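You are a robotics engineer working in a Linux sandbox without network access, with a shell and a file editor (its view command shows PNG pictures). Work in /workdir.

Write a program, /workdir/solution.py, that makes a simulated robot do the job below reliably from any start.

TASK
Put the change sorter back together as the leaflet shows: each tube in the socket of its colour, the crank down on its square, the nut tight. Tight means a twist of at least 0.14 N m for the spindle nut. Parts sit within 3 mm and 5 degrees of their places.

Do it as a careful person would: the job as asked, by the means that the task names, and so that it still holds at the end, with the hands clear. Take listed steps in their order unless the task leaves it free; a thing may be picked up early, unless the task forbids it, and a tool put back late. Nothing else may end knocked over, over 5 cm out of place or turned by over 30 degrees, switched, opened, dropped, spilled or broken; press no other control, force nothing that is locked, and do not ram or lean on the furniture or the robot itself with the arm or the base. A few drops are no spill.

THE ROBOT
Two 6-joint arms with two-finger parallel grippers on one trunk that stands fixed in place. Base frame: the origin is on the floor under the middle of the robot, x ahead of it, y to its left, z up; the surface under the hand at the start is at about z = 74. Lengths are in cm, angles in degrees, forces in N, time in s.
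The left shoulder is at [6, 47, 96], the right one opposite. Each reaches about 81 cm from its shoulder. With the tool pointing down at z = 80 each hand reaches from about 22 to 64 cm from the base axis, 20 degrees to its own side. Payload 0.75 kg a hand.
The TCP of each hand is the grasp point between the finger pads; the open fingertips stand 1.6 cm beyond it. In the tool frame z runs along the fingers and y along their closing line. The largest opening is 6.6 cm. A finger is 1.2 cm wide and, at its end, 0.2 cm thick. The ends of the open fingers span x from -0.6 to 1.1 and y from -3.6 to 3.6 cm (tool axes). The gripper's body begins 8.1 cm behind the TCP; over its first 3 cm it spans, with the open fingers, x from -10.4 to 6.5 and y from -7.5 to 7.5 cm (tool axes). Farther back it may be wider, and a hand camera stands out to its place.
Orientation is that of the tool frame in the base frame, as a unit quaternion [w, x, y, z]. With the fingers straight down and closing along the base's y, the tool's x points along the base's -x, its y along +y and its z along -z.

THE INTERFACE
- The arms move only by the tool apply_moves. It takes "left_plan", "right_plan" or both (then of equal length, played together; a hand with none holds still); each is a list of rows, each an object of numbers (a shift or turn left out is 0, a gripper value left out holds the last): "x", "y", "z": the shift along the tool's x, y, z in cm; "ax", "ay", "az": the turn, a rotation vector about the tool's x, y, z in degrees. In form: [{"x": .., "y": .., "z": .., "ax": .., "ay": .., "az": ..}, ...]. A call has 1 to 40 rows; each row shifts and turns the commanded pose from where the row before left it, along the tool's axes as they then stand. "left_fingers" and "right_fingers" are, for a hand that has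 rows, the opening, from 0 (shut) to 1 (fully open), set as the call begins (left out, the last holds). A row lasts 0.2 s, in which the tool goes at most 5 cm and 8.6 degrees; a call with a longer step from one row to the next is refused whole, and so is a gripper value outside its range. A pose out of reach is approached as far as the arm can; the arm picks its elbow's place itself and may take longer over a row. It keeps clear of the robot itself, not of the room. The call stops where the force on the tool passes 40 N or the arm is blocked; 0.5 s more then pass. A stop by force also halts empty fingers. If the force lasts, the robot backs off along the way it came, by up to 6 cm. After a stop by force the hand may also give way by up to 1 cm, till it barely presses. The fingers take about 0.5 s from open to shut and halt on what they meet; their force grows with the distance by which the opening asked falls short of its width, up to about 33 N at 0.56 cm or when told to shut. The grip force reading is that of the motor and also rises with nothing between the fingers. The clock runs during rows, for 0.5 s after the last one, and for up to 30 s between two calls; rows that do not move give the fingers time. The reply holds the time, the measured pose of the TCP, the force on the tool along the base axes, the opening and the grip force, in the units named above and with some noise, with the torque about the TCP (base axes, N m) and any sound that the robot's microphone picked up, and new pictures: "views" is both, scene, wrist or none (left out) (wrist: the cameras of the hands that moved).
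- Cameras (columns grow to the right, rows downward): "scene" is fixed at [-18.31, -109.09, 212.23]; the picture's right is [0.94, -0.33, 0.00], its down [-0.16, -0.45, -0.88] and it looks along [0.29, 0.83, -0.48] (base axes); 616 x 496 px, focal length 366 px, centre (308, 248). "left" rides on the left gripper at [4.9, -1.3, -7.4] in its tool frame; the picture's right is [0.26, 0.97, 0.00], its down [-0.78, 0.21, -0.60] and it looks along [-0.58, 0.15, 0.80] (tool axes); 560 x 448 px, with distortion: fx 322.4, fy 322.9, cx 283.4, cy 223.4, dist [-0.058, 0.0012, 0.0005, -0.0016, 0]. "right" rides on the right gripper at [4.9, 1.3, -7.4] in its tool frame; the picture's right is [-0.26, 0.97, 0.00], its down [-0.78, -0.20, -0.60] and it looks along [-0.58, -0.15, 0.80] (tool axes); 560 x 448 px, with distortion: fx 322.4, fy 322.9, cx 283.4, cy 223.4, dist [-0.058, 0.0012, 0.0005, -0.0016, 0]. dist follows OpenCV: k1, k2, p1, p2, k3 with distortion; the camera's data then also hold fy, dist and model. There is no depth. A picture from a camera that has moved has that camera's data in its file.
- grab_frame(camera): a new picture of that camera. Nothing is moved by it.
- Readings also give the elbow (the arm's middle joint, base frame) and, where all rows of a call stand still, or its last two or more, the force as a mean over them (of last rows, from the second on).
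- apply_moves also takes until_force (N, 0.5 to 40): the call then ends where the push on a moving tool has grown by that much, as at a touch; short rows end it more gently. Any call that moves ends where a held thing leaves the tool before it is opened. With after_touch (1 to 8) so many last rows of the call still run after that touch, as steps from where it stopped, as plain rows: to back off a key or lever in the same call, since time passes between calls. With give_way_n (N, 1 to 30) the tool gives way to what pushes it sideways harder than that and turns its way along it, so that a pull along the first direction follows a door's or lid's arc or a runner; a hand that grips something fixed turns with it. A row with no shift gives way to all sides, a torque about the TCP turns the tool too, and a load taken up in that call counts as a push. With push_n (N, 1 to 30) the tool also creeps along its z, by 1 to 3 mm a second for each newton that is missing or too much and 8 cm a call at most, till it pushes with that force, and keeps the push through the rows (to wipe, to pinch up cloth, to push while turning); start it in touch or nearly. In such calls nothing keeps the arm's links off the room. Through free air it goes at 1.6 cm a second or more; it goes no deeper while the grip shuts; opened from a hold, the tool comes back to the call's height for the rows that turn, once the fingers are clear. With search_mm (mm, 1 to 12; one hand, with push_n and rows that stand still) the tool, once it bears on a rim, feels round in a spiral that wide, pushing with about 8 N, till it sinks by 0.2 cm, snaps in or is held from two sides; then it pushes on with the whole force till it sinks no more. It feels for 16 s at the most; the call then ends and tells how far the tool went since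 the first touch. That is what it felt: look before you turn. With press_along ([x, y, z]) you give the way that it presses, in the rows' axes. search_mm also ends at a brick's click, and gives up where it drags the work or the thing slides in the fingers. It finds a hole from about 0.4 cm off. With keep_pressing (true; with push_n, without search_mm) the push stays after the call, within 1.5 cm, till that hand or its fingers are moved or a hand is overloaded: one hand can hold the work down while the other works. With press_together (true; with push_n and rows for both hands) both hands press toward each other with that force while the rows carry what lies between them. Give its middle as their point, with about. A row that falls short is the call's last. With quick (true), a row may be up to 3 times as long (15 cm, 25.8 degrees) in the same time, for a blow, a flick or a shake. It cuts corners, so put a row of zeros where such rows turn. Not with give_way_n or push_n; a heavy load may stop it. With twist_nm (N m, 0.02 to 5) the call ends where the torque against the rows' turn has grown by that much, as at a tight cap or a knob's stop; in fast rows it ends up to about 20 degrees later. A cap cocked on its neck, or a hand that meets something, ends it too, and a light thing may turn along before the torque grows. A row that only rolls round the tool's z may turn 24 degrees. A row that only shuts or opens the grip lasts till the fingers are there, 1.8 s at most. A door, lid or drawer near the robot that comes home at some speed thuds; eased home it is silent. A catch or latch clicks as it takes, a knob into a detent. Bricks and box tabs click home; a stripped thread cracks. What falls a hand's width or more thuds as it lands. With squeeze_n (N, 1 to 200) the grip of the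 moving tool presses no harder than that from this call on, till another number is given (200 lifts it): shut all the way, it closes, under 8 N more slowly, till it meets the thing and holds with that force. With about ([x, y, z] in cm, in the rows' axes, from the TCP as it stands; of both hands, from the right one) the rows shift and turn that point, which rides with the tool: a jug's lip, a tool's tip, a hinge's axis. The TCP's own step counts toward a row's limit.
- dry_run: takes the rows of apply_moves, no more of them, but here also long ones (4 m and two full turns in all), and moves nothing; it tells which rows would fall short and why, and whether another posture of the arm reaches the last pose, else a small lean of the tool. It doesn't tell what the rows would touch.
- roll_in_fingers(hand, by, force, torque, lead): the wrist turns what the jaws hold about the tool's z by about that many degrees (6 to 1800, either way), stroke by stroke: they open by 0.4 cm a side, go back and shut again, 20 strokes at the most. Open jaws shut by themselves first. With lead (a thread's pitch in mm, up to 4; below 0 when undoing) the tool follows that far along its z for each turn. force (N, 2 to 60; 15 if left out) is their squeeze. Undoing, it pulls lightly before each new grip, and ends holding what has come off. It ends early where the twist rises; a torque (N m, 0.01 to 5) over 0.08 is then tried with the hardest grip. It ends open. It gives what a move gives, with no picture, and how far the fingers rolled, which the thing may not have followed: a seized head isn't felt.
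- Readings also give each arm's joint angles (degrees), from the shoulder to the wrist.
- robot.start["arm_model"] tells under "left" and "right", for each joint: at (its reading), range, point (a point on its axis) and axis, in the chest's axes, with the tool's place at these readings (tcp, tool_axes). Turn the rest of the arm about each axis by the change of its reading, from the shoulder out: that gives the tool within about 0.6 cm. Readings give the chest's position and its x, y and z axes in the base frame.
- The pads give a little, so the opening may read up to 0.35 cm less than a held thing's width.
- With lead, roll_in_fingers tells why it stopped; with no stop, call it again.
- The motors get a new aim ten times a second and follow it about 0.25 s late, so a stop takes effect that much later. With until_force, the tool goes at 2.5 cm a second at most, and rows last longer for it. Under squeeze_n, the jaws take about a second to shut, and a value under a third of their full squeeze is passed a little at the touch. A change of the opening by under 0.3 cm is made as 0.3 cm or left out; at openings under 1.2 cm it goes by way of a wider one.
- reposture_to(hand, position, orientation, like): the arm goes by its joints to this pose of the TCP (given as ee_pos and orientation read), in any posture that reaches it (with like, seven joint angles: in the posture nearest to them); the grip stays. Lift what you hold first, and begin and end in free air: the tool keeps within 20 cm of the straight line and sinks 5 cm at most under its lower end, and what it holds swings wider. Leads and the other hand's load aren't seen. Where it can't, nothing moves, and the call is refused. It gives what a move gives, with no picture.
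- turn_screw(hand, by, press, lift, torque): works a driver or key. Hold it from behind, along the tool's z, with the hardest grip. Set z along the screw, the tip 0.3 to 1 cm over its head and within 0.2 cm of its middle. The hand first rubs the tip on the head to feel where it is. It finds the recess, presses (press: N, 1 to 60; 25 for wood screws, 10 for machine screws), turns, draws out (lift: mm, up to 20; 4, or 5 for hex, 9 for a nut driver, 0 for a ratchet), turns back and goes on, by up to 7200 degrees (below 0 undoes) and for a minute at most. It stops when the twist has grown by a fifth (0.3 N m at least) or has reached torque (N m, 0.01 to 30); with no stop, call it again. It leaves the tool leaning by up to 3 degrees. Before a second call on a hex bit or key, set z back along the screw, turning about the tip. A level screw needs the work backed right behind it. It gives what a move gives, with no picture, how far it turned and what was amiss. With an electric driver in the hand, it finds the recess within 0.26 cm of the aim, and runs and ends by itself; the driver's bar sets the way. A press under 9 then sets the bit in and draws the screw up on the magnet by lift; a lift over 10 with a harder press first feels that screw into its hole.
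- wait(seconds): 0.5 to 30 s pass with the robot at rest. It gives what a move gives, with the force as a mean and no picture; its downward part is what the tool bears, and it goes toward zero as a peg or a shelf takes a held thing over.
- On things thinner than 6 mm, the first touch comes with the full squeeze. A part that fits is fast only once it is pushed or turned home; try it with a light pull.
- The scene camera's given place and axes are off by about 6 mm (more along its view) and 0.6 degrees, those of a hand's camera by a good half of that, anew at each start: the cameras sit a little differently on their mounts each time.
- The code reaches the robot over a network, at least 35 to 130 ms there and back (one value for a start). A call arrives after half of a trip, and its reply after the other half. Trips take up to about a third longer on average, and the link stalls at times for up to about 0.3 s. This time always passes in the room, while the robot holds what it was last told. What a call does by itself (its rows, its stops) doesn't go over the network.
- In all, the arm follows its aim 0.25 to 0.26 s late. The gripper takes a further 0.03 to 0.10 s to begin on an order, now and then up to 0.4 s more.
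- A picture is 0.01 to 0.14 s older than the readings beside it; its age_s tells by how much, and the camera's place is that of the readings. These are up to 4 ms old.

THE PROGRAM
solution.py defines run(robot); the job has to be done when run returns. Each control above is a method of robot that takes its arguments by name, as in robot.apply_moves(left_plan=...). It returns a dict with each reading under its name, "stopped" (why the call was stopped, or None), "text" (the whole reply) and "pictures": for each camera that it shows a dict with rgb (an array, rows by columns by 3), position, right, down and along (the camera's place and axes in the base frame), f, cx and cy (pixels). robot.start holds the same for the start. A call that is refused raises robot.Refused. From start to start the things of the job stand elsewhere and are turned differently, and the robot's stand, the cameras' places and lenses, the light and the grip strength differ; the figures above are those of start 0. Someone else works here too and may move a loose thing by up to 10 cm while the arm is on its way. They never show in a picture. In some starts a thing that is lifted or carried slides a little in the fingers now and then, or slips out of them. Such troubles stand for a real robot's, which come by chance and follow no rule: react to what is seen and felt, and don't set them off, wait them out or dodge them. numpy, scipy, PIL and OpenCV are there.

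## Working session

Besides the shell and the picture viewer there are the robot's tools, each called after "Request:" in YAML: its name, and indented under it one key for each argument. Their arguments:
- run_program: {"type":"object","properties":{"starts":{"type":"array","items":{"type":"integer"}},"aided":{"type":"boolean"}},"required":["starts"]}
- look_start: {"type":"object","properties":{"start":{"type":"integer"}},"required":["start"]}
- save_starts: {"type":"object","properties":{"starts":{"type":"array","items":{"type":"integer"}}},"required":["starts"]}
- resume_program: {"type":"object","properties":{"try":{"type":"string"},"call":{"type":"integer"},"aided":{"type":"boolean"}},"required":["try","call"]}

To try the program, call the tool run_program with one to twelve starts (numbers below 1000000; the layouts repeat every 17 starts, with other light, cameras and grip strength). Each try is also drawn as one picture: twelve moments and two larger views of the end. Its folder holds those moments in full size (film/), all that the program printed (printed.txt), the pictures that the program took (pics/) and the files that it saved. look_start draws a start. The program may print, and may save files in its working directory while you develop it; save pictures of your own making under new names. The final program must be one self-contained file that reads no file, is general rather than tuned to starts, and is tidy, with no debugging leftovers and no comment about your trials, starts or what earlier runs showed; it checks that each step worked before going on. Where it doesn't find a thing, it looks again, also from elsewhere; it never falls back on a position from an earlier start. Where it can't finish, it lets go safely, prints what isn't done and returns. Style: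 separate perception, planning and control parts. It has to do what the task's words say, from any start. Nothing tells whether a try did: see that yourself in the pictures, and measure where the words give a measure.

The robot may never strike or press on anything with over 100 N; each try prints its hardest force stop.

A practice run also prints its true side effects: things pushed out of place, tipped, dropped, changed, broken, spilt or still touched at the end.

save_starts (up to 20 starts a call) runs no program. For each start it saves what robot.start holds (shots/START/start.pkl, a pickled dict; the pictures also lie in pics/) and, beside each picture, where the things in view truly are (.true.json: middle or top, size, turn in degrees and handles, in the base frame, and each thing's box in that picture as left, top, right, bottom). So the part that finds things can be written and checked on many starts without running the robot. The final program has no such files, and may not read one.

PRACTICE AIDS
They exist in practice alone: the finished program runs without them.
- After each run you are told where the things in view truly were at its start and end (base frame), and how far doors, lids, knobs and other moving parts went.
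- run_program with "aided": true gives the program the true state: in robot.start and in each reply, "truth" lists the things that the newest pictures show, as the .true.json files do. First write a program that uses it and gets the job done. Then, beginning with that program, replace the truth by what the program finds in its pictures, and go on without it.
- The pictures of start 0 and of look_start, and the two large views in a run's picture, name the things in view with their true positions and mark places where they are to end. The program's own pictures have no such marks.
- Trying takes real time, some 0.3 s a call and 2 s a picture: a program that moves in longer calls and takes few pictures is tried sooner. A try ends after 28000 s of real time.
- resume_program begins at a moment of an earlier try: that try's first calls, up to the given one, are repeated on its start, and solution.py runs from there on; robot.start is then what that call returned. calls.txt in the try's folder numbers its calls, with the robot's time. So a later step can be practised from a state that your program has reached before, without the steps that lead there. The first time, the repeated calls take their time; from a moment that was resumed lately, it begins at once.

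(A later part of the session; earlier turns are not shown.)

```bash
cd /workdir; cat src/d_perception.py; sed -n 290,310p src/d_world.py
```

```text
# =============================================================================
# Perception: pictures, and outlines fitted to them
# =============================================================================

# Spans of hue (degrees), saturation and brightness, against the table as grey of brightness 1.
COLOUR_SPANS = {TEAL: ((120, 185), (0.08, 0.5), (0.12, 1.2)),
                GREEN: ((100, 145), (0.13, 1.0), (0.12, 1.4)),
                RED: ((-12, 12), (0.25, 1.0), (0.15, 2.2)),
                BLUE: ((206, 258), (0.2, 1.0), (0.1, 1.6)),
                ORANGE: ((14, 28), (0.38, 1.0), (0.18, 2.2)),
                YELLOW: ((43, 58), (0.28, 1.0), (0.45, 2.4)),
                CREAM: ((32, 60), (0.09, 0.32), (0.45, 1.9)),
                BLACK: ((-60, 300), (0.0, 0.3), (0.0, 0.58)),
                BRASS: ((34, 60), (0.34, 1.0), (0.3, 2.4)),
                WOOD: ((26, 35), (0.27, 0.62), (0.5, 1.8))}

# The visible points of an outline: in the body's axes, and in the picture with their normals.
Trace = namedtuple('Trace', 'points pixels normals weights colours shown')
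# pose: the body in the camera's frame; information and gradient: what the picture tells about
# a twist of it; shown: the share of the outline in view; edges, colours: the shares that match.
Sighting = namedtuple('Sighting', 'pose information gradient shown edges colours')


class Lens:
    """Projection of a hand camera."""

    def __init__(self, data):
        self.focal = np.array([data['f'], data.get('fy', data['f'])])
        self.centre = np.array([data['cx'], data['cy']])
        self.distortion = np.array(data.get('dist', np.zeros(5)), float)
        self.size = np.array(data['rgb'].shape[1::-1])

    def project(self, points):
        x, y = np.moveaxis(points[..., :2] / np.maximum(points[..., 2:], 0.3), -1, 0)
        k1, k2, p1, p2, k3 = self.distortion
        r = np.minimum(x * x + y * y, 2.5)
        gain = 1 + r * (k1 + r * (k2 + r * k3))
        bent = np.stack([x * gain + 2 * p1 * x * y + p2 * (r + 2 * x * x),
                         y * gain + 2 * p2 * x * y + p1 * (r + 2 * y * y)], -1)
        return bent * self.focal + self.centre

    def rays(self, pixels):
        if not len(pixels):
            return np.zeros((0, 3))
        matrix = np.r_[np.c_[np.diag(self.focal), self.centre], [[0, 0, 1]]]
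        flat = cv2.undistortPoints(np.reshape(pixels, (-1, 1, 2)).astype(float), matrix, self.distortion)
        return np.c_[flat[:, 0], np.ones(len(flat))]

    def sees(self, points, cover, border=4):
        """Which of the points, in the camera's axes, are in the picture and before its cover."""
        pixels = self.project(points)
        inside = (points[..., 2] > 2) & ((pixels > border) & (pixels < self.size - 1 - border)).all(-1)
        columns, rows = np.moveaxis(np.where(inside[..., None], pixels, 0).astype(int), -1, 0)
        return inside & (points[..., 2] < cover[rows, columns])

    def cover(self, hands, margin, balls=()):
        """Depth of the robot at each pixel, from its hands (pose, opening) and balls (centre, radius)."""
        patches = []
        for tool, opening in hands:
            for finger in transform(tool, finger_corners(opening, np.linspace(1.62, -7.3, 15))):
                patches += list(np.concatenate([finger[1:], finger[:-1]], 1))
        circle = turn('z', np.arange(0, 360, 30))[:, :2, 0]
        for centre, radius in balls:
            across = unit(np.cross(centre, [0, 1, 0]))
            patches.append(centre + radius * circle @ [across, np.cross(unit(centre), across)])
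        patches = [points for points in patches if unit(points)[:, 2].max() > 0.55]
        depth = np.full(self.size[::-1], np.inf, np.float32)
        for points in sorted(patches, key=lambda points: -points[:, 2].mean()):
            cv2.fillConvexPoly(depth, cv2.convexHull(self.project(points).astype(np.int32)),
                               points[:, 2].mean())
        return cv2.erode(depth, np.ones((2 * margin + 1,) * 2, np.uint8))


def sample(image, pixels):
    return cv2.remap(image, pixels.astype(np.float32), None, cv2.INTER_LINEAR,
                     borderMode=cv2.BORDER_REPLICATE)


def slopes(image):
    return [cv2.Sobel(image, cv2.CV_32F, *order, scale=1 / 8) for order in ((1, 0), (0, 1))]


def edge_worth(slope, level):
    """How surely, from 0 to 1, a slope of colour at this brightness is an edge."""
    contrast = (slope / (0.02 + 0.05 * level)) ** 2
    return contrast / (contrast + 2)


class Picture:
    """A hand camera's picture, scaled to the table's colour."""

    def __init__(self, hand, lens, rgb, white, cover):
        self.hand, self.lens, self.cover = hand, lens, cover
        self.image = cv2.GaussianBlur(rgb / white, (0, 0), 0.6).astype(np.float32)
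        across, down = slopes(self.image)
        xx, xy, yy = (cv2.transform(a * b, np.ones((1, 3))) for a, b in
                      ((across, across), (across, down), (down, down)))
        worth = edge_worth(np.sqrt(xx + yy), cv2.cvtColor(self.image, cv2.COLOR_RGB2GRAY)) / (xx + yy + 1e-9)
        # Twice an edge's direction, as a vector, so that crossing edges cancel out.
        self.edge_field = cv2.GaussianBlur(cv2.merge([(xx - yy) * worth, 2 * xy * worth]), (0, 0), 1.5)
        self.hsv = cv2.cvtColor(cv2.GaussianBlur(self.image, (0, 0), 0.7), cv2.COLOR_RGB2HSV)
        self.hsv[..., 0] = (self.hsv[..., 0] + 60) % 360 - 60
        self._masks, self._borders = {}, {}

    def mask(self, colour):
        if colour not in self._masks:
            low, high = np.array(COLOUR_SPANS[colour], float).T
            self._masks[colour] = (cv2.inRange(self.hsv, low, high) > 0).astype(np.float32)
        return self._masks[colour]

    def border_field(self, colour):
        """Vectors that point out of the patches of a colour, about 1 long at their borders."""
        if colour not in self._borders:
            self._borders[colour] = -6.0 * cv2.merge(slopes(cv2.GaussianBlur(self.mask(colour), (0, 0), 2.5)))
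        return self._borders[colour]

    def blobs(self, colour, within=1):
        """Middles and areas of the patches of a colour, largest first."""
        mask = (self.mask(colour) * np.isinf(self.cover) * within).astype(np.uint8)
        mask = cv2.morphologyEx(mask, cv2.MORPH_CLOSE, np.ones((3, 3), np.uint8))
        _, _, stats, middles = cv2.connectedComponentsWithStats(mask)
        order = [i for i in 1 + np.argsort(-stats[1:, 4]) if stats[i, 4] >= 25]
        return middles[order], stats[order, 4]


def trace(shape, pose, picture, others=()):
    """The outline of a body at a pose in the camera's frame, less what the other bodies hide."""
    lens, eye = picture.lens, inverse(pose)[:3, 3]
    outline = shape.outline(eye)
    seen = np.flatnonzero(~shape.hides(outline.probes, eye))
    whole = len(seen)
    seen = seen[lens.sees(transform(pose, outline.points[seen]), picture.cover)]
    for other, other_pose in others:
        local = transform(inverse(other_pose) @ pose, np.vstack([outline.probes[seen], eye]))
        seen = seen[~other.hides(local[:-1], local[-1])]
    points, tangents, outward, rim, colours, _ = (column[seen] for column in outline)
    placed = transform(pose, points)
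    pixels = lens.project(placed)
    along, out = (100 * (lens.project(transform(pose, points + 0.01 * way)) - pixels)
                  for way in (tangents, outward))
    normals = unit(along) @ [[0, 1], [-1, 0]]
    normals *= np.where((out * normals).sum(1, keepdims=True) < 0, -1, 1)
    kept = np.linalg.norm(along, axis=1) * placed[:, 2] > 0.25 * lens.focal[0]
    weights = np.where(rim, 1.0, 0.4) * np.where(colours == GLASS, 0.3, 1.0)
    columns = points, pixels, normals, weights, np.where(rim, colours, ANY)
    return Trace(*(column[kept] for column in columns), len(seen) / max(whole, 1))


def pixel_slopes(lens, pose, points):
    """How the pixels of a body's points move with a twist of its pose (n x 2 x 6)."""
    placed = transform(pose, points)
    pixels = lens.project(placed)
    shifts = np.stack([1e3 * (lens.project(placed + 1e-3 * axis) - pixels) for axis in pose[:3, :3].T], -1)
    return np.concatenate([shifts, np.cross(points[:, None], shifts)], -1)


def seek_outline(shape, pose, spread, picture, others, random):
    """The pose, within its covariance, whose outline lies best on the picture; and its score."""
    found = trace(shape, pose, picture, others)
    if len(found.points) < 8:
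        return pose, -np.inf
    points, pixels, normals, weights, colours = (column[::len(found.points) // 110 + 1] for column in found[:5])
    motion = pixel_slopes(picture.lens, pose, points)
    doubled = np.c_[normals[:, 0] ** 2 - normals[:, 1] ** 2, 2 * normals.prod(1)]
    root = np.linalg.cholesky(spread)
    best, width = np.zeros(6), 1.3 * np.eye(6)
    for count in (900, 300, 200, 200):
        draws = np.vstack([best, best + random.standard_normal((count, 6)) @ width.T])
        moved = pixels + (draws @ (motion @ root).reshape(-1, 6).T).reshape(len(draws), -1, 2)
        match = np.einsum('kni,ni->kn', sample(picture.edge_field, moved), doubled)
        for colour in set(colours) & set(COLOUR_SPANS):
            chosen = colours == colour
            match[:, chosen] += np.einsum('kni,ni->kn', sample(picture.border_field(colour), moved[:, chosen]),
                                          normals[chosen])
        scores = match @ weights / weights.sum() - 0.004 * (draws ** 2).sum(1)
        order = np.argsort(-scores)
        best, leaders = draws[order[0]], draws[order[:24]]
        width = np.linalg.cholesky(0.6 * np.cov(leaders.T) + 0.05 * width @ width.T)
    return pose @ twist_pose(root @ best), scores.max() * found.shown ** 0.5


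def edge_candidates(picture, found, reach):
    """Offsets and worths of the edges that cross each point's normal."""
    steps = np.arange(-reach - 1, reach + 1.01, 0.5)
    lines = found.pixels[:, None] + steps[:, None] * found.normals[:, None]
    sideways = (found.normals @ [[0, 1], [-1, 0]])[:, None]
    profile = sum(sample(picture.image, lines + aside * sideways) for aside in (-1.2, 0, 1.2)) / 3
    slope = np.linalg.norm(profile[:, 2:] - profile[:, :-2], axis=2)
    before, here, after = slope[:, :-2], slope[:, 1:-1], slope[:, 2:]
    fine = np.clip(0.25 * (before - after) / np.minimum(before - 2 * here + after, -1e-9), -0.3, 0.3)
    peaks = (here >= before) & (here > after)
    return steps[2:-2] + fine, peaks * edge_worth(here, profile[:, 2:-2].mean(2))


def fit_outline(shape, pose, expected, spread, picture, others, reaches=(6, 3)):
    """Draws a pose onto the picture's edges, held to the expected one by its covariance."""
    prior = np.linalg.inv(spread)
    for reach in reaches:
        found = trace(shape, pose, picture, others)
        if len(found.points) < 8:
            return None
        offsets, worths = edge_candidates(picture, found, reach)
        motion = np.einsum('ni,nij->nj', found.normals, pixel_slopes(picture.lens, pose, found.points))
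        strain, step = pose_twist(inverse(expected) @ pose), np.zeros(6)
        rows = np.arange(len(motion))
        for scale in np.repeat(np.maximum(reach * np.array([0.5, 0.35, 0.25, 0.2]), 0.6), 2):
            misses = offsets - (motion @ step)[:, None]
            chosen = (worths / (1 + (misses / scale) ** 2)).argmax(1)
            miss, worth = misses[rows, chosen], found.weights * worths[rows, chosen]
            weighted = motion.T * worth / (1 + (miss / scale) ** 2) ** 2 / max(1, scale ** 2)
            information = weighted @ motion
            step += np.linalg.solve(information + prior, weighted @ miss - prior @ (strain + step))
        pose = pose @ twist_pose(step)
    inside = found.pixels + ((motion @ step - 2.0)[:, None] * found.normals)
    matches = [sample(picture.mask(colour), inside[None, found.colours == colour])[0]
               for colour in set(found.colours) & set(COLOUR_SPANS)]
    return Sighting(pose, information, prior @ (strain + step), found.shown,
                    (worth / (1 + miss ** 2)).sum() / found.weights.sum(),
                    np.concatenate(matches).mean() if matches else 0.6)


class Fingers:
    """The edges by which a hand's own camera sees its fingers."""

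    # Two ends, measured from the pad, the span between them that is used, and the way out.
    EDGES = [((0.735, 0.146, 1.626), (1.769, 2.475, -3.5), (0.03, 0.65, 16), (1, 1, 0)),
             ((0.735, 0, 1.626), (-0.259, 0, 1.597), (0.2, 0.8, 6), (0, -1, 0.2)),
             ((-0.259, 0, 1.597), (-2.448, 0.609, -4.5), (0.04, 0.8, 16), (0, -1, 0))]

    def __init__(self, opening):
        self.rows = []
        for (first, last, span, outward), side in product(self.EDGES, ([1, 1, 1], [1, -1, 1])):
            way = np.subtract(last, first)
            self.rows += [np.array([np.add(first, [0, opening / 2, 0]) + share * way, unit(way), outward]) * side
                          for share in np.linspace(*span)]

    def outline(self, eye):
        points, tangents, outward = np.swapaxes(self.rows, 0, 1)
        return Outline(points, tangents, outward, np.ones(len(points), bool), np.full(len(points), BLACK), points)

    def hides(self, points, eye):
        return np.zeros(len(points), bool)

    def guesses(self, point, doubt):
        """The poses about a seed, with their covariances, that best match the newest picture."""
        shape, key, view = self.part.shape, shift(*self.part.key[1]), self.views[0]
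        poses = shift(*point) @ self.turns @ inverse(key)
        lowest = transform(poses, shape.samples)[..., 2].min(1)
        guesses = []
        for pose in poses[lowest > -0.2 * shape.radius - 1.5 * doubt[2, 2] ** 0.5]:
            spread = covariance(0, 9)
            spread[:3, :3] = pose[:3, :3].T @ doubt @ pose[:3, :3]
            spread = adjoint(key) @ spread @ adjoint(key).T
            near, score = seek_outline(shape, inverse(view.camera) @ pose, spread, view.picture,
                                       self.others(view, pose), self.random)
            guesses.append((score + self.marks_worth(view, view.camera @ near), view.camera @ near, spread))
        return [guess[1:] for guess in sorted(guesses, key=lambda guess: -guess[0])[:16]]

    def refine(self, pose, spread, homes):
        """Fits a guess to all the pictures, twice over."""
        shape = self.part.shape
        for widening in (1, 0.3):
            doubt, sightings = widening * spread, []
```

```bash
cd /workdir; cat dev/v2.py; python3 dev/v2.py 056_start364 416 426 437 458 2>&1 | tail -3
```

```text
from lib import *
# usage: v2.py run n1 n2 ... : pictures of the looks at these calls, with the world overlaid
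run=sys.argv[1];ims=[];lab=[]
for n in sys.argv[2:]:
    raw=n.endswith('r');n=int(n.rstrip('r'))
    j,p=load_job(run,n)
    for pic in p: ims.append(overlay(pic,[],1.4) if raw else overlay_world(j.world,pic,1.4));lab.append('%d %s'%(n,pic.hand))
montage(ims,2,labels=lab)
```

View /workdir/v/a.png

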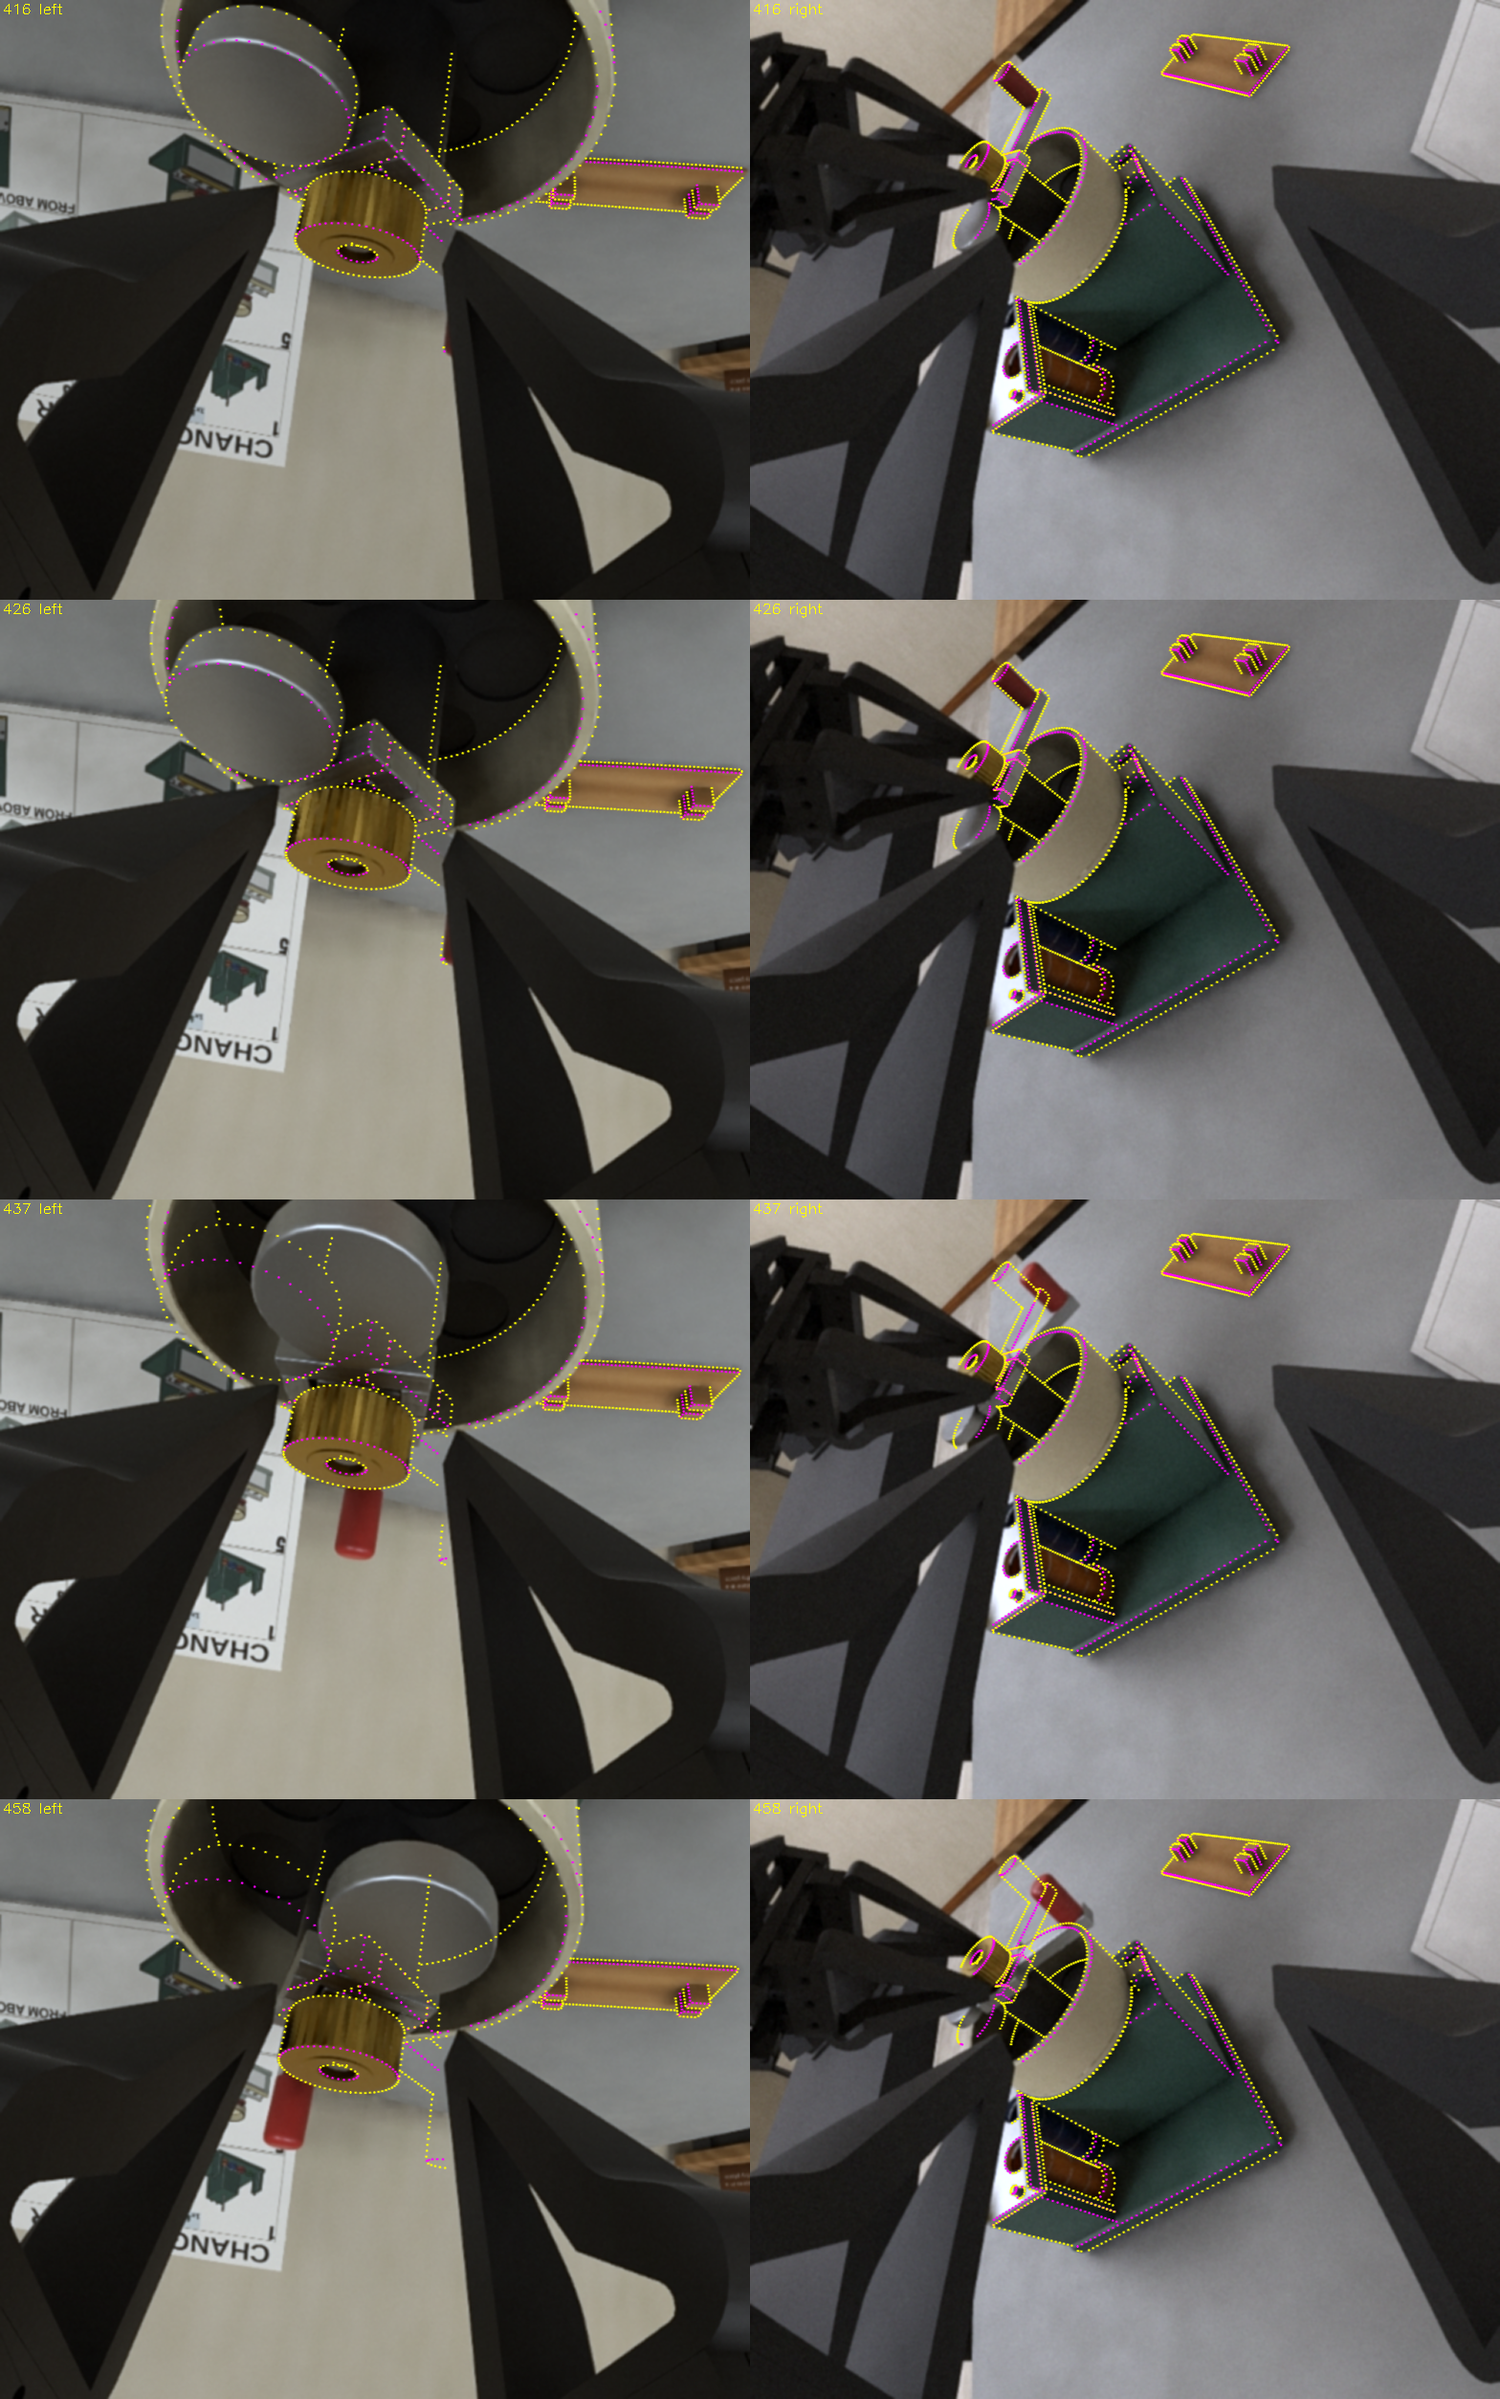

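```bash
cd /workdir; cat src/b_parts.py; sed -n 1,75p src/h_delivery.py
```

```text
# =============================================================================
# Models of the parts
# =============================================================================
# Each part's frame has its origin on the underside and z up. On the base, x runs
# along the row of sockets and -y is the front.

ANY, GLASS, TEAL, GREEN, RED, BLUE, ORANGE, YELLOW, CREAM, BLACK, BRASS, WOOD, STEEL = range(13)

FEET, PLATE_TOP, POST_TOP, TOWER_TOP, LUG_TOP = 0.22, 1.97, 9.74, 11.75, 12.44
SOCKET_Y, SOCKET_TOP, SLOT_Y = -5.31, 3.0, -7.905
SPINDLE, SPINDLE_TOP = (0, 1.73), 19.0
PIN_X, PIN_TOP, FOOT_CIRCLE = 8.41, 11.0, 11.0
TUBE_HEIGHT, TUBE_RINGS = 7.48, (2.4, 4.4, 6.4)
STAND_FLOOR, STRIP_LEVEL = 0.4, 7.0
BOWL_FLOOR, HUB_TOP, SQUARE_TOP = 0.43, 4.57, 5.37
KNOB_X, CRANK_PLAY = 5.64, 9.0
# Colour, place of the socket along the row, and radius of each tube.
TUBES = {'quarter tube': (ORANGE, 5.60, 1.455), 'dime tube': (GREEN, -5.60, 1.135),
         'nickel tube': (BLUE, 1.71, 1.30), 'penny tube': (RED, -2.00, 1.19)}
ROUND = 15          # the step of the turns that are tried for a round part
FALLEN = 55         # the lean beyond which a part does not settle on its foot

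# pose: the tool in the part's frame; width: of the part between the pads;
# opening: of the fingers on the way in; cost: how much it is to be avoided;
# hinge: a frame on the part's opposite edge, with x along it and z towards the hand.
Grasp = namedtuple('Grasp', 'pose width opening cost hinge', defaults=[np.eye(4)])
# Pairs of points, facing along the normals, at the first of which a channel of the picture reads higher.
Marks = namedtuple('Marks', 'channel higher lower normals')
TINT, SATURATION, BRIGHTNESS = range(3)
# For a part that has fallen over. grasps: more of them; sides: the turns about x at which it can lie;
# tilts: those from which it settles on its foot.
Righting = namedtuple('Righting', 'grasps sides tilts', defaults=[(), (), (0, 20, -20, 35, -35, 50, -50)])
# symmetry: the turn about z that leaves the part the same; key: a colour to seek it by, and
# where on the part, give or take, its middle lies; patch: how much of it shows, in square cm;
# swivel: how far it may turn about z as the fingers shut on it; marks: what tells its ends apart.
Part = namedtuple('Part', 'shape symmetry key patch grasps swivel marks righting',
                  defaults=[(), 0, (), Righting()])


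def pinches(point, heading, width, opening, depth, cost=0.0, steepest=50):
    """Grasps that close across the heading and lean along it, with the point on the pads."""
    grasps = []
    for way, lean in product((0, 180), range(-steepest, steepest + 1, 5)):
        if abs(lean) > 20 or lean % 10 == 0:
            pose = (shift(*point) @ turn('z', heading + way) @ turn('y', -lean) @ DOWN
                    @ shift(-0.2 * depth, 0, -depth))
            grasps.append(Grasp(pose, width, opening, cost + (lean / 30) ** 2 + 0.3 * (lean < 0)))
    return grasps


def fan(frame, leans, width, opening, depth, cost=2.0):
    """Grasps that close along the y of a frame, at its origin, and lean from its z."""
    pad = DOWN @ shift(-0.2 * depth, 0, -depth)
    return [Grasp(frame @ turn('y', lean) @ turn('z', way) @ pad, width, opening, cost)
            for lean, way in product(leans, (0, 180))]


def base_part():
    pieces = [Box((-9.5, 9.5), (-9.0, 9.0), (FEET, PLATE_TOP), TEAL, 0.49),
              Box((-3.38, 3.38), (-2.6, 8.42), (1.37, TOWER_TOP), TEAL, 0.4),
              Ring(SPINDLE, 0, 0.39, (TOWER_TOP - 0.3, 18.87), STEEL, 0.25)]
    for colour, x, radius in TUBES.values():
        pieces.append(Ring((x, SOCKET_Y), radius + 0.07, radius + 0.36, (PLATE_TOP, SOCKET_TOP), colour, 0))
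    for side in (-1, 1):
        post = (1.67, POST_TOP)
        pieces += [Box((side * 0.91, side * 1.5), (7.24, 8.32), (TOWER_TOP - 0.3, LUG_TOP), TEAL, 0.08),
                   Box((side * 7.73, side * 8.27), (-7.66, -4.21), post, TEAL),
                   Box((side * 7.73, side * 8.27), (-8.79, -8.15), post, TEAL),
                   Box((side * 8.27, side * 9.11), (-8.79, -4.21), post, TEAL),
                   Ring((side * PIN_X, SOCKET_Y + 0.02), 0, 0.305, (POST_TOP - 0.2, 10.87), STEEL, 0.2)]
    return Part(Shape(0.45, *pieces), 360, (TEAL, (0, 0.5, 4.5), 3.5), 380)


def tube_part(colour, radius):
    shape = Shape(0.25, Ring((0, 0), 0, radius, (0, TUBE_HEIGHT), colour, 0.04),
                  Hole((0, 0), radius - 0.2, TUBE_HEIGHT))
    grasps = pinches((0, 0, TUBE_HEIGHT - 0.7), 0, 2 * radius, 2 * radius + 2.2, 0.8, steepest=70)
    grasps += pinches((0, 0, TUBE_HEIGHT - 0.4), 0, 2 * radius, 2 * radius + 2.2, 1.15, 4, 65)
    radial, up = turn('z', np.arange(0, 360, 20))[:, :3, 0], np.array([0, 0, 1])
    marks = [Marks(SATURATION, radius * radial + (TUBE_HEIGHT - level) * up, radius * radial + level * up, radial)
             for level in TUBE_RINGS]
    marks.append(Marks(BRIGHTNESS, (radius - 0.1) * radial + TUBE_HEIGHT * up, 0.3 * radial + TUBE_HEIGHT * up, up))
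    spares = [grasp for level in (1.0, 3.0, 5.0, 6.5) for grasp in
              fan(shift(z=level) @ turn('z', 90), range(30, 181, 15), 2 * radius, 2 * radius + 1.8, 0.8)]
    spares += [grasp for level in (2.5, 5.0) for grasp in
               fan(shift(z=level) @ turn('z', 90), range(45, 136, 15), 2 * radius, 2 * radius + 1.0, 1.4, 7)]
    return Part(shape, ROUND, (colour, (0, 0, TUBE_HEIGHT / 2), 0.8), 14, grasps, 0, marks,
                Righting(spares, (90, -90), (0,)))


def stand_part():
    blocks = [Box((x * 4.71, x * 6.27), (y * 0.275, y * 1.03), (0.25, 2.15), WOOD)
              for x, y in product((-1, 1), repeat=2)]
    plate = Box((-7.5, 7.5), (-2.97, 2.97), (0, 0.35), WOOD)
    return Part(Shape(0.3, plate, *blocks), 180, (WOOD, (0, 0, 0.5), 1.5), 70)


def shield_part():
    shape = Shape(0.25, Box((-8.2, 8.2), (-0.19, 0.19), (6.42, 7.61), BLACK),
                  Box((-8.2, 8.2), (-0.19, 0.19), (0, 6.42), GLASS, 0))
    grasps = [grasp for x in (0, -2, 2, -4, 4, -5.5, 5.5)
              for grasp in pinches((x, 0, STRIP_LEVEL), 0, 0.4, 3.2, 0.5, (x / 4) ** 2, 70)]
    rim = np.array([(x, 0, 0) for x in range(-7, 8)] + [(x, 0, z) for x in (-8.2, 8.2) for z in range(1, 6)])
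    outward = np.where(rim[:, 2:] > 0, np.sign(rim) * [0.7, 0, 0], [0, 0, -0.7])
    marks = [Marks(TINT, rim - outward, rim + outward, np.array([0, side, 0])) for side in (-1, 1)]
    spares = [grasp for x in (0, -2.5, 2.5, -5, 5, -7, 7)
              for grasp in pinches((x, 0, STRIP_LEVEL), 0, 0.4, 2.4, 0.9, 2 + (x / 4) ** 2, 50)]
    for (angle, half), x in product(((180, 3.8), (90, 8.2), (-90, 8.2)), (-3, 0, 3)):
        hinge = shift(z=3.8) @ turn('y', angle) @ shift(z=-half)
        spares += [grasp._replace(pose=hinge @ grasp.pose, hinge=hinge)
                   for grasp in pinches((x, 0, 2 * half - 0.9), 0, 0.4, 2.4, 0.9, 6, 45)]
    return Part(shape, 180, (BLACK, (0, 0, STRIP_LEVEL), 1.5), 14, grasps, 0, marks, Righting(spares))


def rail_part():
    holes = [Hole((x, 0.83), radius - 0.205, 0.47) for _, x, radius in TUBES.values()]
    holes += [Hole((side * PIN_X, 0.83), 0.37, 0.47) for side in (-1, 1)]
    shape = Shape(0.3, Box((-9.1, 9.1), (-2.57, 2.57), (0, 0.47), STEEL),
                  Box((-9.1, 9.1), (-2.57, -2.21), (0.45, 1.6), YELLOW),
                  Box((-9.1, 9.1), (2.29, 2.57), (0.37, 1.29), STEEL), *holes)
    grasps = [grasp for x in (0, -2.5, 2.5, -5, 5)
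              for grasp in pinches((x, -2.39, 1.2), 0, 0.36, 2.2, 1.1, (x / 4) ** 2)]
    spares = []
    for side, height in ((-1, 1.6), (1, 1.29)):
        wall = shift(0, 2.4 * side, height / 2) @ turn('x', -90 * side)
        spares += fan(wall, range(-45, 46, 15), height, height + 2, 0.6)
    return Part(shape, 360, (YELLOW, (0, -2.39, 1.2), 1.5), 14, grasps, righting=Righting(spares, (90, -90)))


def bowl_part():
    spout = [Box((-1.53, 1.53), (-7.44, -7.16), (0.06, 1.34), RED),
             Box((-1.48, 1.48), (-7.39, -5.0), (0, 0.3), RED, 0)]
    spout += [Box((side * 1.26, side * 1.53), (-7.44, -5.0), (0.06, 1.34), RED) for side in (-1, 1)]
    shape = Shape(0.3, Ring((0, 0), 4.915, 5.25, (0.06, 3.8), CREAM, 0.04),
                  Ring((0, 0), 0.476, 5.21, (0, BOWL_FLOOR), CREAM, 0),
                  Box((-0.79, 0.79), (5.0, 6.6), (0, 0.45), CREAM), *spout)
    grasps = [grasp for angle in range(0, 360, 15)
              for grasp in pinches(turn('z', angle)[:3, :3] @ [5.08, 0, 2.8], angle + 90, 0.34, 2.6, 0.6)]
    lip = np.array([(x, -7.3, 1.34) for x in (-1.4, -0.5, 0.5, 1.4)])
    marks = [Marks(SATURATION, lip, lip * [0, 0.5, 0.3], np.array([0, 0, 1])),
             Marks(SATURATION, lip * [0.8, 0.9, 0], lip * [0.8, 0.6, 0], np.array([0, 0, -1]))]
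    spares = fan(shift(0, -6.7, 0.7) @ turn('z', -90), range(90, 181, 10), 3.06, 5.0, 0.6)
    return Part(shape, 360, (CREAM, (0, 0, 2.2), 1.2), 95, grasps, 3, marks, Righting(spares, (180,)))


def disc_part():
    shape = Shape(0.22, Ring((0, 0), 0, 4.6, (0, 0.41), BLACK),
                  Ring((0, 0), 0, 1.52, (0.2, HUB_TOP), BLACK),
                  Box((-0.9, 0.9), (-0.9, 0.9), (HUB_TOP - 0.2, SQUARE_TOP), STEEL),
                  Hole((0, 0), 0.47, SQUARE_TOP))
    grasps = [grasp for heading in range(0, 90, ROUND)
              for grasp in pinches((0, 0, 3.6), heading, 3.05, 5.2, 0.6, steepest=60)]
    spares = [grasp for heading in range(0, 90, ROUND) for grasp in
              fan(turn('z', heading) @ shift(0, 4.0, 0.2) @ turn('x', -90), range(-40, 41, 20), 0.41, 2.6, 0.5)]
    return Part(shape, 90, (BLACK, (0, 0, 0.8), 1.2), 60, grasps, 3, righting=Righting(spares))


def crank_part():
    frame = [box for side in (-1, 1)
             for box in (Box((side * 0.99, side * 1.6), (-1.6, 1.6), (0, 0.78), STEEL),
                         Box((-0.99, 0.99), (side * 0.99, side * 1.6), (0, 0.78), STEEL))]
    shape = Shape(0.2, Box((1.6, 6.42), (-0.59, 0.59), (0, 0.75), STEEL),
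                  Ring((KNOB_X, 0), 0, 0.69, (0.75, 3.12), RED, 0.08),
                  Ring((-3.1, 0), 0, 1.57, (0, 0.79), STEEL), *frame)
    spares = fan(shift(KNOB_X, 0, 2.1) @ turn('z', 90), range(-130, 131, 10), 1.38, 3.2, 1.0)
    for side in (-1, 1):
        spares += fan(shift(0, 1.1 * side, 0.39) @ turn('x', -90 * side), range(-50, 51, 10), 0.78, 2.8, 0.9)
    return Part(shape, 360, (RED, (KNOB_X, 0, 2.0), 0.4), 3, pinches((0, 0, 0.5), 0, 3.2, 5.0, 1.25),
                righting=Righting(spares, (111, -111)))


def nut_part():
    shape = Shape(0.14, Ring((0, 0), 0.45, 1.4, (0.1, 1.3), BRASS))
    grasps = pinches((0, 0, 1.0), 0, 2.8, 4.6, 1.1, steepest=70)
    spares = fan(shift(z=0.7) @ turn('z', 90), range(50, 181, 10), 2.8, 4.6, 1.1)
    return Part(shape, ROUND, (BRASS, (0, 0, 0.9), 0.4), 7, grasps, righting=Righting(spares, (90, -90, 180)))


# Those that a picture shows most surely come first.
PARTS = {'base': base_part(), 'bowl': bowl_part(), 'disc': disc_part(), 'rail': rail_part(),
         **{name: tube_part(colour, radius) for name, (colour, _, radius) in TUBES.items()},
         'stand': stand_part(), 'shield': shield_part(), 'nut': nut_part(), 'crank': crank_part()}
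HUB_SQUARE = Shape(0.1, Box((-0.9, 0.9), (-0.9, 0.9), (HUB_TOP, SQUARE_TOP), STEEL))
POST_GRASPS = {(x, SOCKET_Y, 0): pinches((x, -6.3, POST_TOP - 1.1), 90, 1.38, 3.4, 0.6)
               + [grasp for heading in (30, 60, 120, 150)
                  for grasp in pinches((x, SOCKET_Y, POST_TOP + 0.8), heading, 0.61, 2.6, 1.2, 5)]
               for x in (-PIN_X, PIN_X)}
KNOB_GRASPS = [grasp for heading in range(0, 180, ROUND)
               for grasp in pinches((KNOB_X, 0, 2.4), heading, 1.38, 3.4, 1.1, steepest=60)]

# Where a part may catch on its way down. height: above its place; corners: where on its underside;
# tilt: how far its near side is dipped to find the way in; swing: how far it is turned aside at first;
# lead: how far beyond its place it is set down; draw: how far short of it the hand then aims.
Ledge = namedtuple('Ledge', 'height corners tilt swing lead draw', defaults=[[(0, 0)], 0, 0, 0.17, 0.2])
# host: what takes the part; pose: its place in the host's frame; turns: the turn about z between
# equal places; slide: the last stretch, which it may go by itself; thread: how far down it is screwed from there;
# stance: how the part is tilted in that place; awkwardness: what each of the equal places costs later on.
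Seat = namedtuple('Seat', 'host pose turns ledges slide thread stance awkwardness', defaults=[(), 0, 0, np.eye(4), 0])
DISC_LEVEL = TOWER_TOP + BOWL_FLOOR
THREAD_TOP, THREAD_LENGTH, THREAD_PITCH = 18.57, 0.76, 0.125
SQUARE, SHIELD_ENDS = list(product((-1, 1), repeat=2)), [(-8.2, 0), (8.2, 0)]
STAND_SEAT = Seat('stand', shift(z=STAND_FLOOR), 180, [Ledge(1.75, SHIELD_ENDS, 5)])
# In the leaflet's order.
SEATS = {
    **{name: Seat('base', shift(x, SOCKET_Y, PLATE_TOP), ROUND, [Ledge(SOCKET_TOP - PLATE_TOP, SQUARE, 6)])
       for name, (_, x, _) in TUBES.items()},
    'shield': Seat('base', shift(0, SLOT_Y, PLATE_TOP), 180, [Ledge(POST_TOP - PLATE_TOP, SHIELD_ENDS, 5)], 1.7),
    'rail': Seat('base', shift(0, SOCKET_Y - 0.81, POST_TOP), 360,
                 [Ledge(PIN_TOP - POST_TOP, [(-PIN_X, 0.83), (PIN_X, 0.83)])]),
    'bowl': Seat('base', shift(*SPINDLE, TOWER_TOP), 360,
                 [Ledge(SPINDLE_TOP - TOWER_TOP), Ledge(THREAD_TOP - TOWER_TOP),
                  Ledge(LUG_TOP - TOWER_TOP, [(0, 6)], swing=2)]),
    'disc': Seat('base', shift(*SPINDLE, DISC_LEVEL), ROUND, [Ledge(SPINDLE_TOP - DISC_LEVEL)]),
    'crank': Seat('disc', shift(z=HUB_TOP), 90, [Ledge(SQUARE_TOP - HUB_TOP, SQUARE, -6, 0.9, 0.11, 0.5)]),
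    'nut': Seat('base', shift(*SPINDLE, THREAD_TOP), 5, [Ledge(SPINDLE_TOP - THREAD_TOP)], thread=THREAD_LENGTH),
}


# =============================================================================
# Control: setting a part into its seat
# =============================================================================

def grasp_on(world, name):
    """The grasp by which a part is now held."""
    hand = world.holders[name]
    return Grasp(world.pose(hand, name), world.openings[hand], FULL_OPENING, 0)


class Station:
    """A hand at work on a part over its seat, with the other camera watching. Heights count from the seat."""

    def __init__(self, bench, name, seat, grasps):
        """Chooses the best of each hand's grasps, and of the seat's equal places."""
        self.bench, self.world, self.name, self.seat = bench, bench.world, name, seat
        choices = []
        for hand, options in grasps.items():
            costs, spans = seat_costs(self.world.linkages[hand], options, self.world.pose(seat.host), seat,
                                      bench.obstacles(without=[name]), leeway=0.3)
            choices += [(costs[i, j], hand, options[i], spans[i, j], j) for i, j in enumerate(costs.argmin(1))]
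        self.cost, self.hand, self.grasp, self.span, index = min(choices, key=lambda choice: choice[0] + choice[2].cost)
        self.place = equivalents(seat.pose, seat.turns)[index]
        self.arm, self.linkage = bench.arms[self.hand], self.world.linkages[self.hand]
        self.cameras = (self.hand,) if seat.host == 'table' else HANDS
        note('station', name, seat.host, self.hand, self.cost, self.span)

    def frame(self):
        return self.world.pose(self.seat.host) @ self.place

    def grip(self):
        """The pose of the tool in the part's frame."""
        return self.grasp.pose

    def tool_at(self, height, aside=np.eye(4)):
        """The pose of the tool that holds the part at this height, and so far from over its place."""
        return self.frame() @ shift(z=height) @ aside @ self.seat.stance @ self.grip()

    def offset(self):
        """The part's pose, seen from its place."""
        return inverse(self.frame()) @ self.world.pose(self.name) @ inverse(self.seat.stance)

    def height(self):
        return self.offset()[2, 3]

    def ahead(self):
        """Postures that the arm is going to take."""
        low = self.tool_at(self.seat.slide, turn('z', -np.arange(0, self.span + 1, 15)))
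        return self.linkage.solve(np.array([self.tool_at(rise_over(self.seat)), *low, *(low @ shift(z=-APPROACH))]))

    def watch(self):
        """Brings the other camera to where it sees the seat and the part, most of all its outer ends."""
        if self.seat.host == 'table':
            return
        own, base = PARTS[self.name].shape.samples, self.bench.points_on('base', 90)
        radii = np.linalg.norm(own[:, :2], axis=1)
        own = own[self.bench.random.choice(len(own), 50, p=radii ** 8 / (radii ** 8).sum())]
        own = transform(self.frame() @ shift(z=self.seat.ledges[-1].height + 0.5), own)
        nearness = 1 / (3 + np.linalg.norm(base - self.frame()[:3, 3], axis=1)) ** 2
        weights = np.r_[np.full(len(own), 1 / len(own)), nearness / nearness.sum()]
        self.bench.view(OTHER_HAND[self.hand], np.vstack([own, base]), weights, SIDE_VIEW,
                        self.world.pose(self.hand + ' camera')[:3, 3], ahead=self.ahead())

    def look(self, slide):
        """Looks at the part and the base, which a slide of that length may have nudged."""
        self.world.loosen('base', on_table(slide / 3, slide))
        self.bench.look(*self.cameras)
        if self.bench.vision.misses['base'] >= 2:
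            raise Trouble('the base is not where it was')


class Delivery(Station):
    """Takes a held part to a seat and sets it in."""
```

```bash
cd /workdir; grep -c "missed nut" runs/0{38,41,45,4[6-9],5*}_*/log.txt | grep -v ":0"; grep -h "missed nut" runs/0{38,41,45,4[6-9],5*}_*/log.txt | head -40; grep -H "crank turned" runs/0{38,41,45,56}_*/log.txt; grep -H "pick nut\|station nut" runs/056*/log.txt
```

```text
runs/038_start325/log.txt:1
runs/050_start109/log.txt:1
runs/056_start364/log.txt:3
runs/056_start367/log.txt:8
451 1033 missed nut 0.00
770 2042 missed nut 3.19
460 1426 missed nut 3.11
465 1435 missed nut 3.14
470 1444 missed nut 3.09
423 1358 missed nut 3.26
428 1368 missed nut 3.17
433 1377 missed nut 3.19
469 1463 missed nut 3.17
474 1472 missed nut 3.19
485 1496 missed nut 3.16
490 1506 missed nut 3.19
495 1515 missed nut 3.18
runs/041_start340/log.txt:419  989 crank turned 0.10
runs/041_start342/log.txt:409  926 crank turned -0.23
runs/041_start343/log.txt:553 1317 crank turned 0.79
runs/041_start344/log.txt:425 1020 crank turned 1.65
runs/041_start345/log.txt:489 1137 crank turned -0.65
runs/041_start347/log.txt:446 1154 crank turned 0.15
runs/041_start348/log.txt:465 1096 crank turned 0.51
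runs/041_start349/log.txt:449 1105 crank turned 0.13
runs/041_start350/log.txt:501 1194 crank turned 0.55
runs/041_start351/log.txt:543 1246 crank turned -0.17
runs/045_start352/log.txt:525 1300 crank turned -0.02
runs/045_start353/log.txt:527 1314 crank turned -0.06
runs/045_start354/log.txt:493 1203 crank turned 0.36
runs/045_start355/log.txt:476 1176 crank turned 0.01
runs/045_start357/log.txt:423  997 crank turned -0.08
runs/045_start358/log.txt:611 1597 crank turned 0.60
runs/045_start359/log.txt:446 1062 crank turned 0.22
runs/045_start360/log.txt:481 1195 crank turned 0.28
runs/045_start361/log.txt:447 1092 crank turned -0.28
runs/056_start364/log.txt:523 1562 crank turned 5.91
runs/056_start365/log.txt:492 1382 crank turned -1.59
runs/056_start366/log.txt:445 1381 crank turned 3.47
runs/056_start367/log.txt:538 1621 crank turned -16.66
runs/056_start368/log.txt:642 1734 crank turned 7.84
runs/056_start369/log.txt:473 1533 crank turned 0.21
runs/056_start371/log.txt:492 1449 crank turned 0.26
runs/056_start372/log.txt:509 1574 crank turned -0.29
runs/056_start364/log.txt:248  757 pick nut left 15.30 lean 30 tip 0 base
runs/056_start364/log.txt:258  812 station nut base left 12.40 100
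runs/056_start364/log.txt:283  904 station nut base left 12.37 105
runs/056_start364/log.txt:477 1455 station nut base left 12.32 110
runs/056_start365/log.txt:244  606 pick nut right 20.23 lean 45 tip 0 base
runs/056_start365/log.txt:253  656 station nut base right 18.69 75
runs/056_start365/log.txt:272  720 station nut base right 17.33 75
runs/056_start366/log.txt:250  748 pick nut right 18.85 lean 50 tip 0 base
runs/056_start366/log.txt:260  800 station nut base right 16.06 90
runs/056_start366/log.txt:279  864 station nut base left 13.34 95
runs/056_start367/log.txt:255  826 pick nut right 19.54 lean 40 tip 0 base
runs/056_start367/log.txt:265  875 station nut base right 19.37 80
runs/056_start367/log.txt:283  934 station nut base left 16.43 80
runs/056_start367/log.txt:440 1388 station nut base left 16.57 80
runs/056_start367/log.txt:502 1526 station nut base right 15.93 90
runs/056_start368/log.txt:367  900 pick nut right 21.79 lean 55 tip 0 base
runs/056_start368/log.txt:377  951 station nut base right 17.00 70
runs/056_start368/log.txt:388  984 pick nut right 22.15 lean 55 tip 0 base
runs/056_start368/log.txt:398 1032 station nut base right 17.90 70
runs/056_start368/log.txt:416 1085 station nut base left 18.06 85
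runs/056_start369/log.txt:286  937 pick nut left 16.24 lean 40 tip 0 base
runs/056_start369/log.txt:296  993 station nut base left 13.33 105
runs/056_start369/log.txt:326 1067 station nut base left 13.02 105
runs/056_start371/log.txt:232  682 pick nut right 22.26 lean 40 tip 0 base
runs/056_start371/log.txt:242  732 station nut base right 20.50 70
runs/056_start371/log.txt:260  796 station nut base right 19.25 65
runs/056_start372/log.txt:280  845 pick nut right 16.37 lean 10 tip 0 table
runs/056_start372/log.txt:290  895 station nut table right 0.65 0.00
runs/056_start372/log.txt:298  915 pick nut left 16.33 lean 45 tip 0 base
runs/056_start372/log.txt:309  970 station nut base left 11.98 100
runs/056_start372/log.txt:332 1033 station nut base left 13.28 100
```

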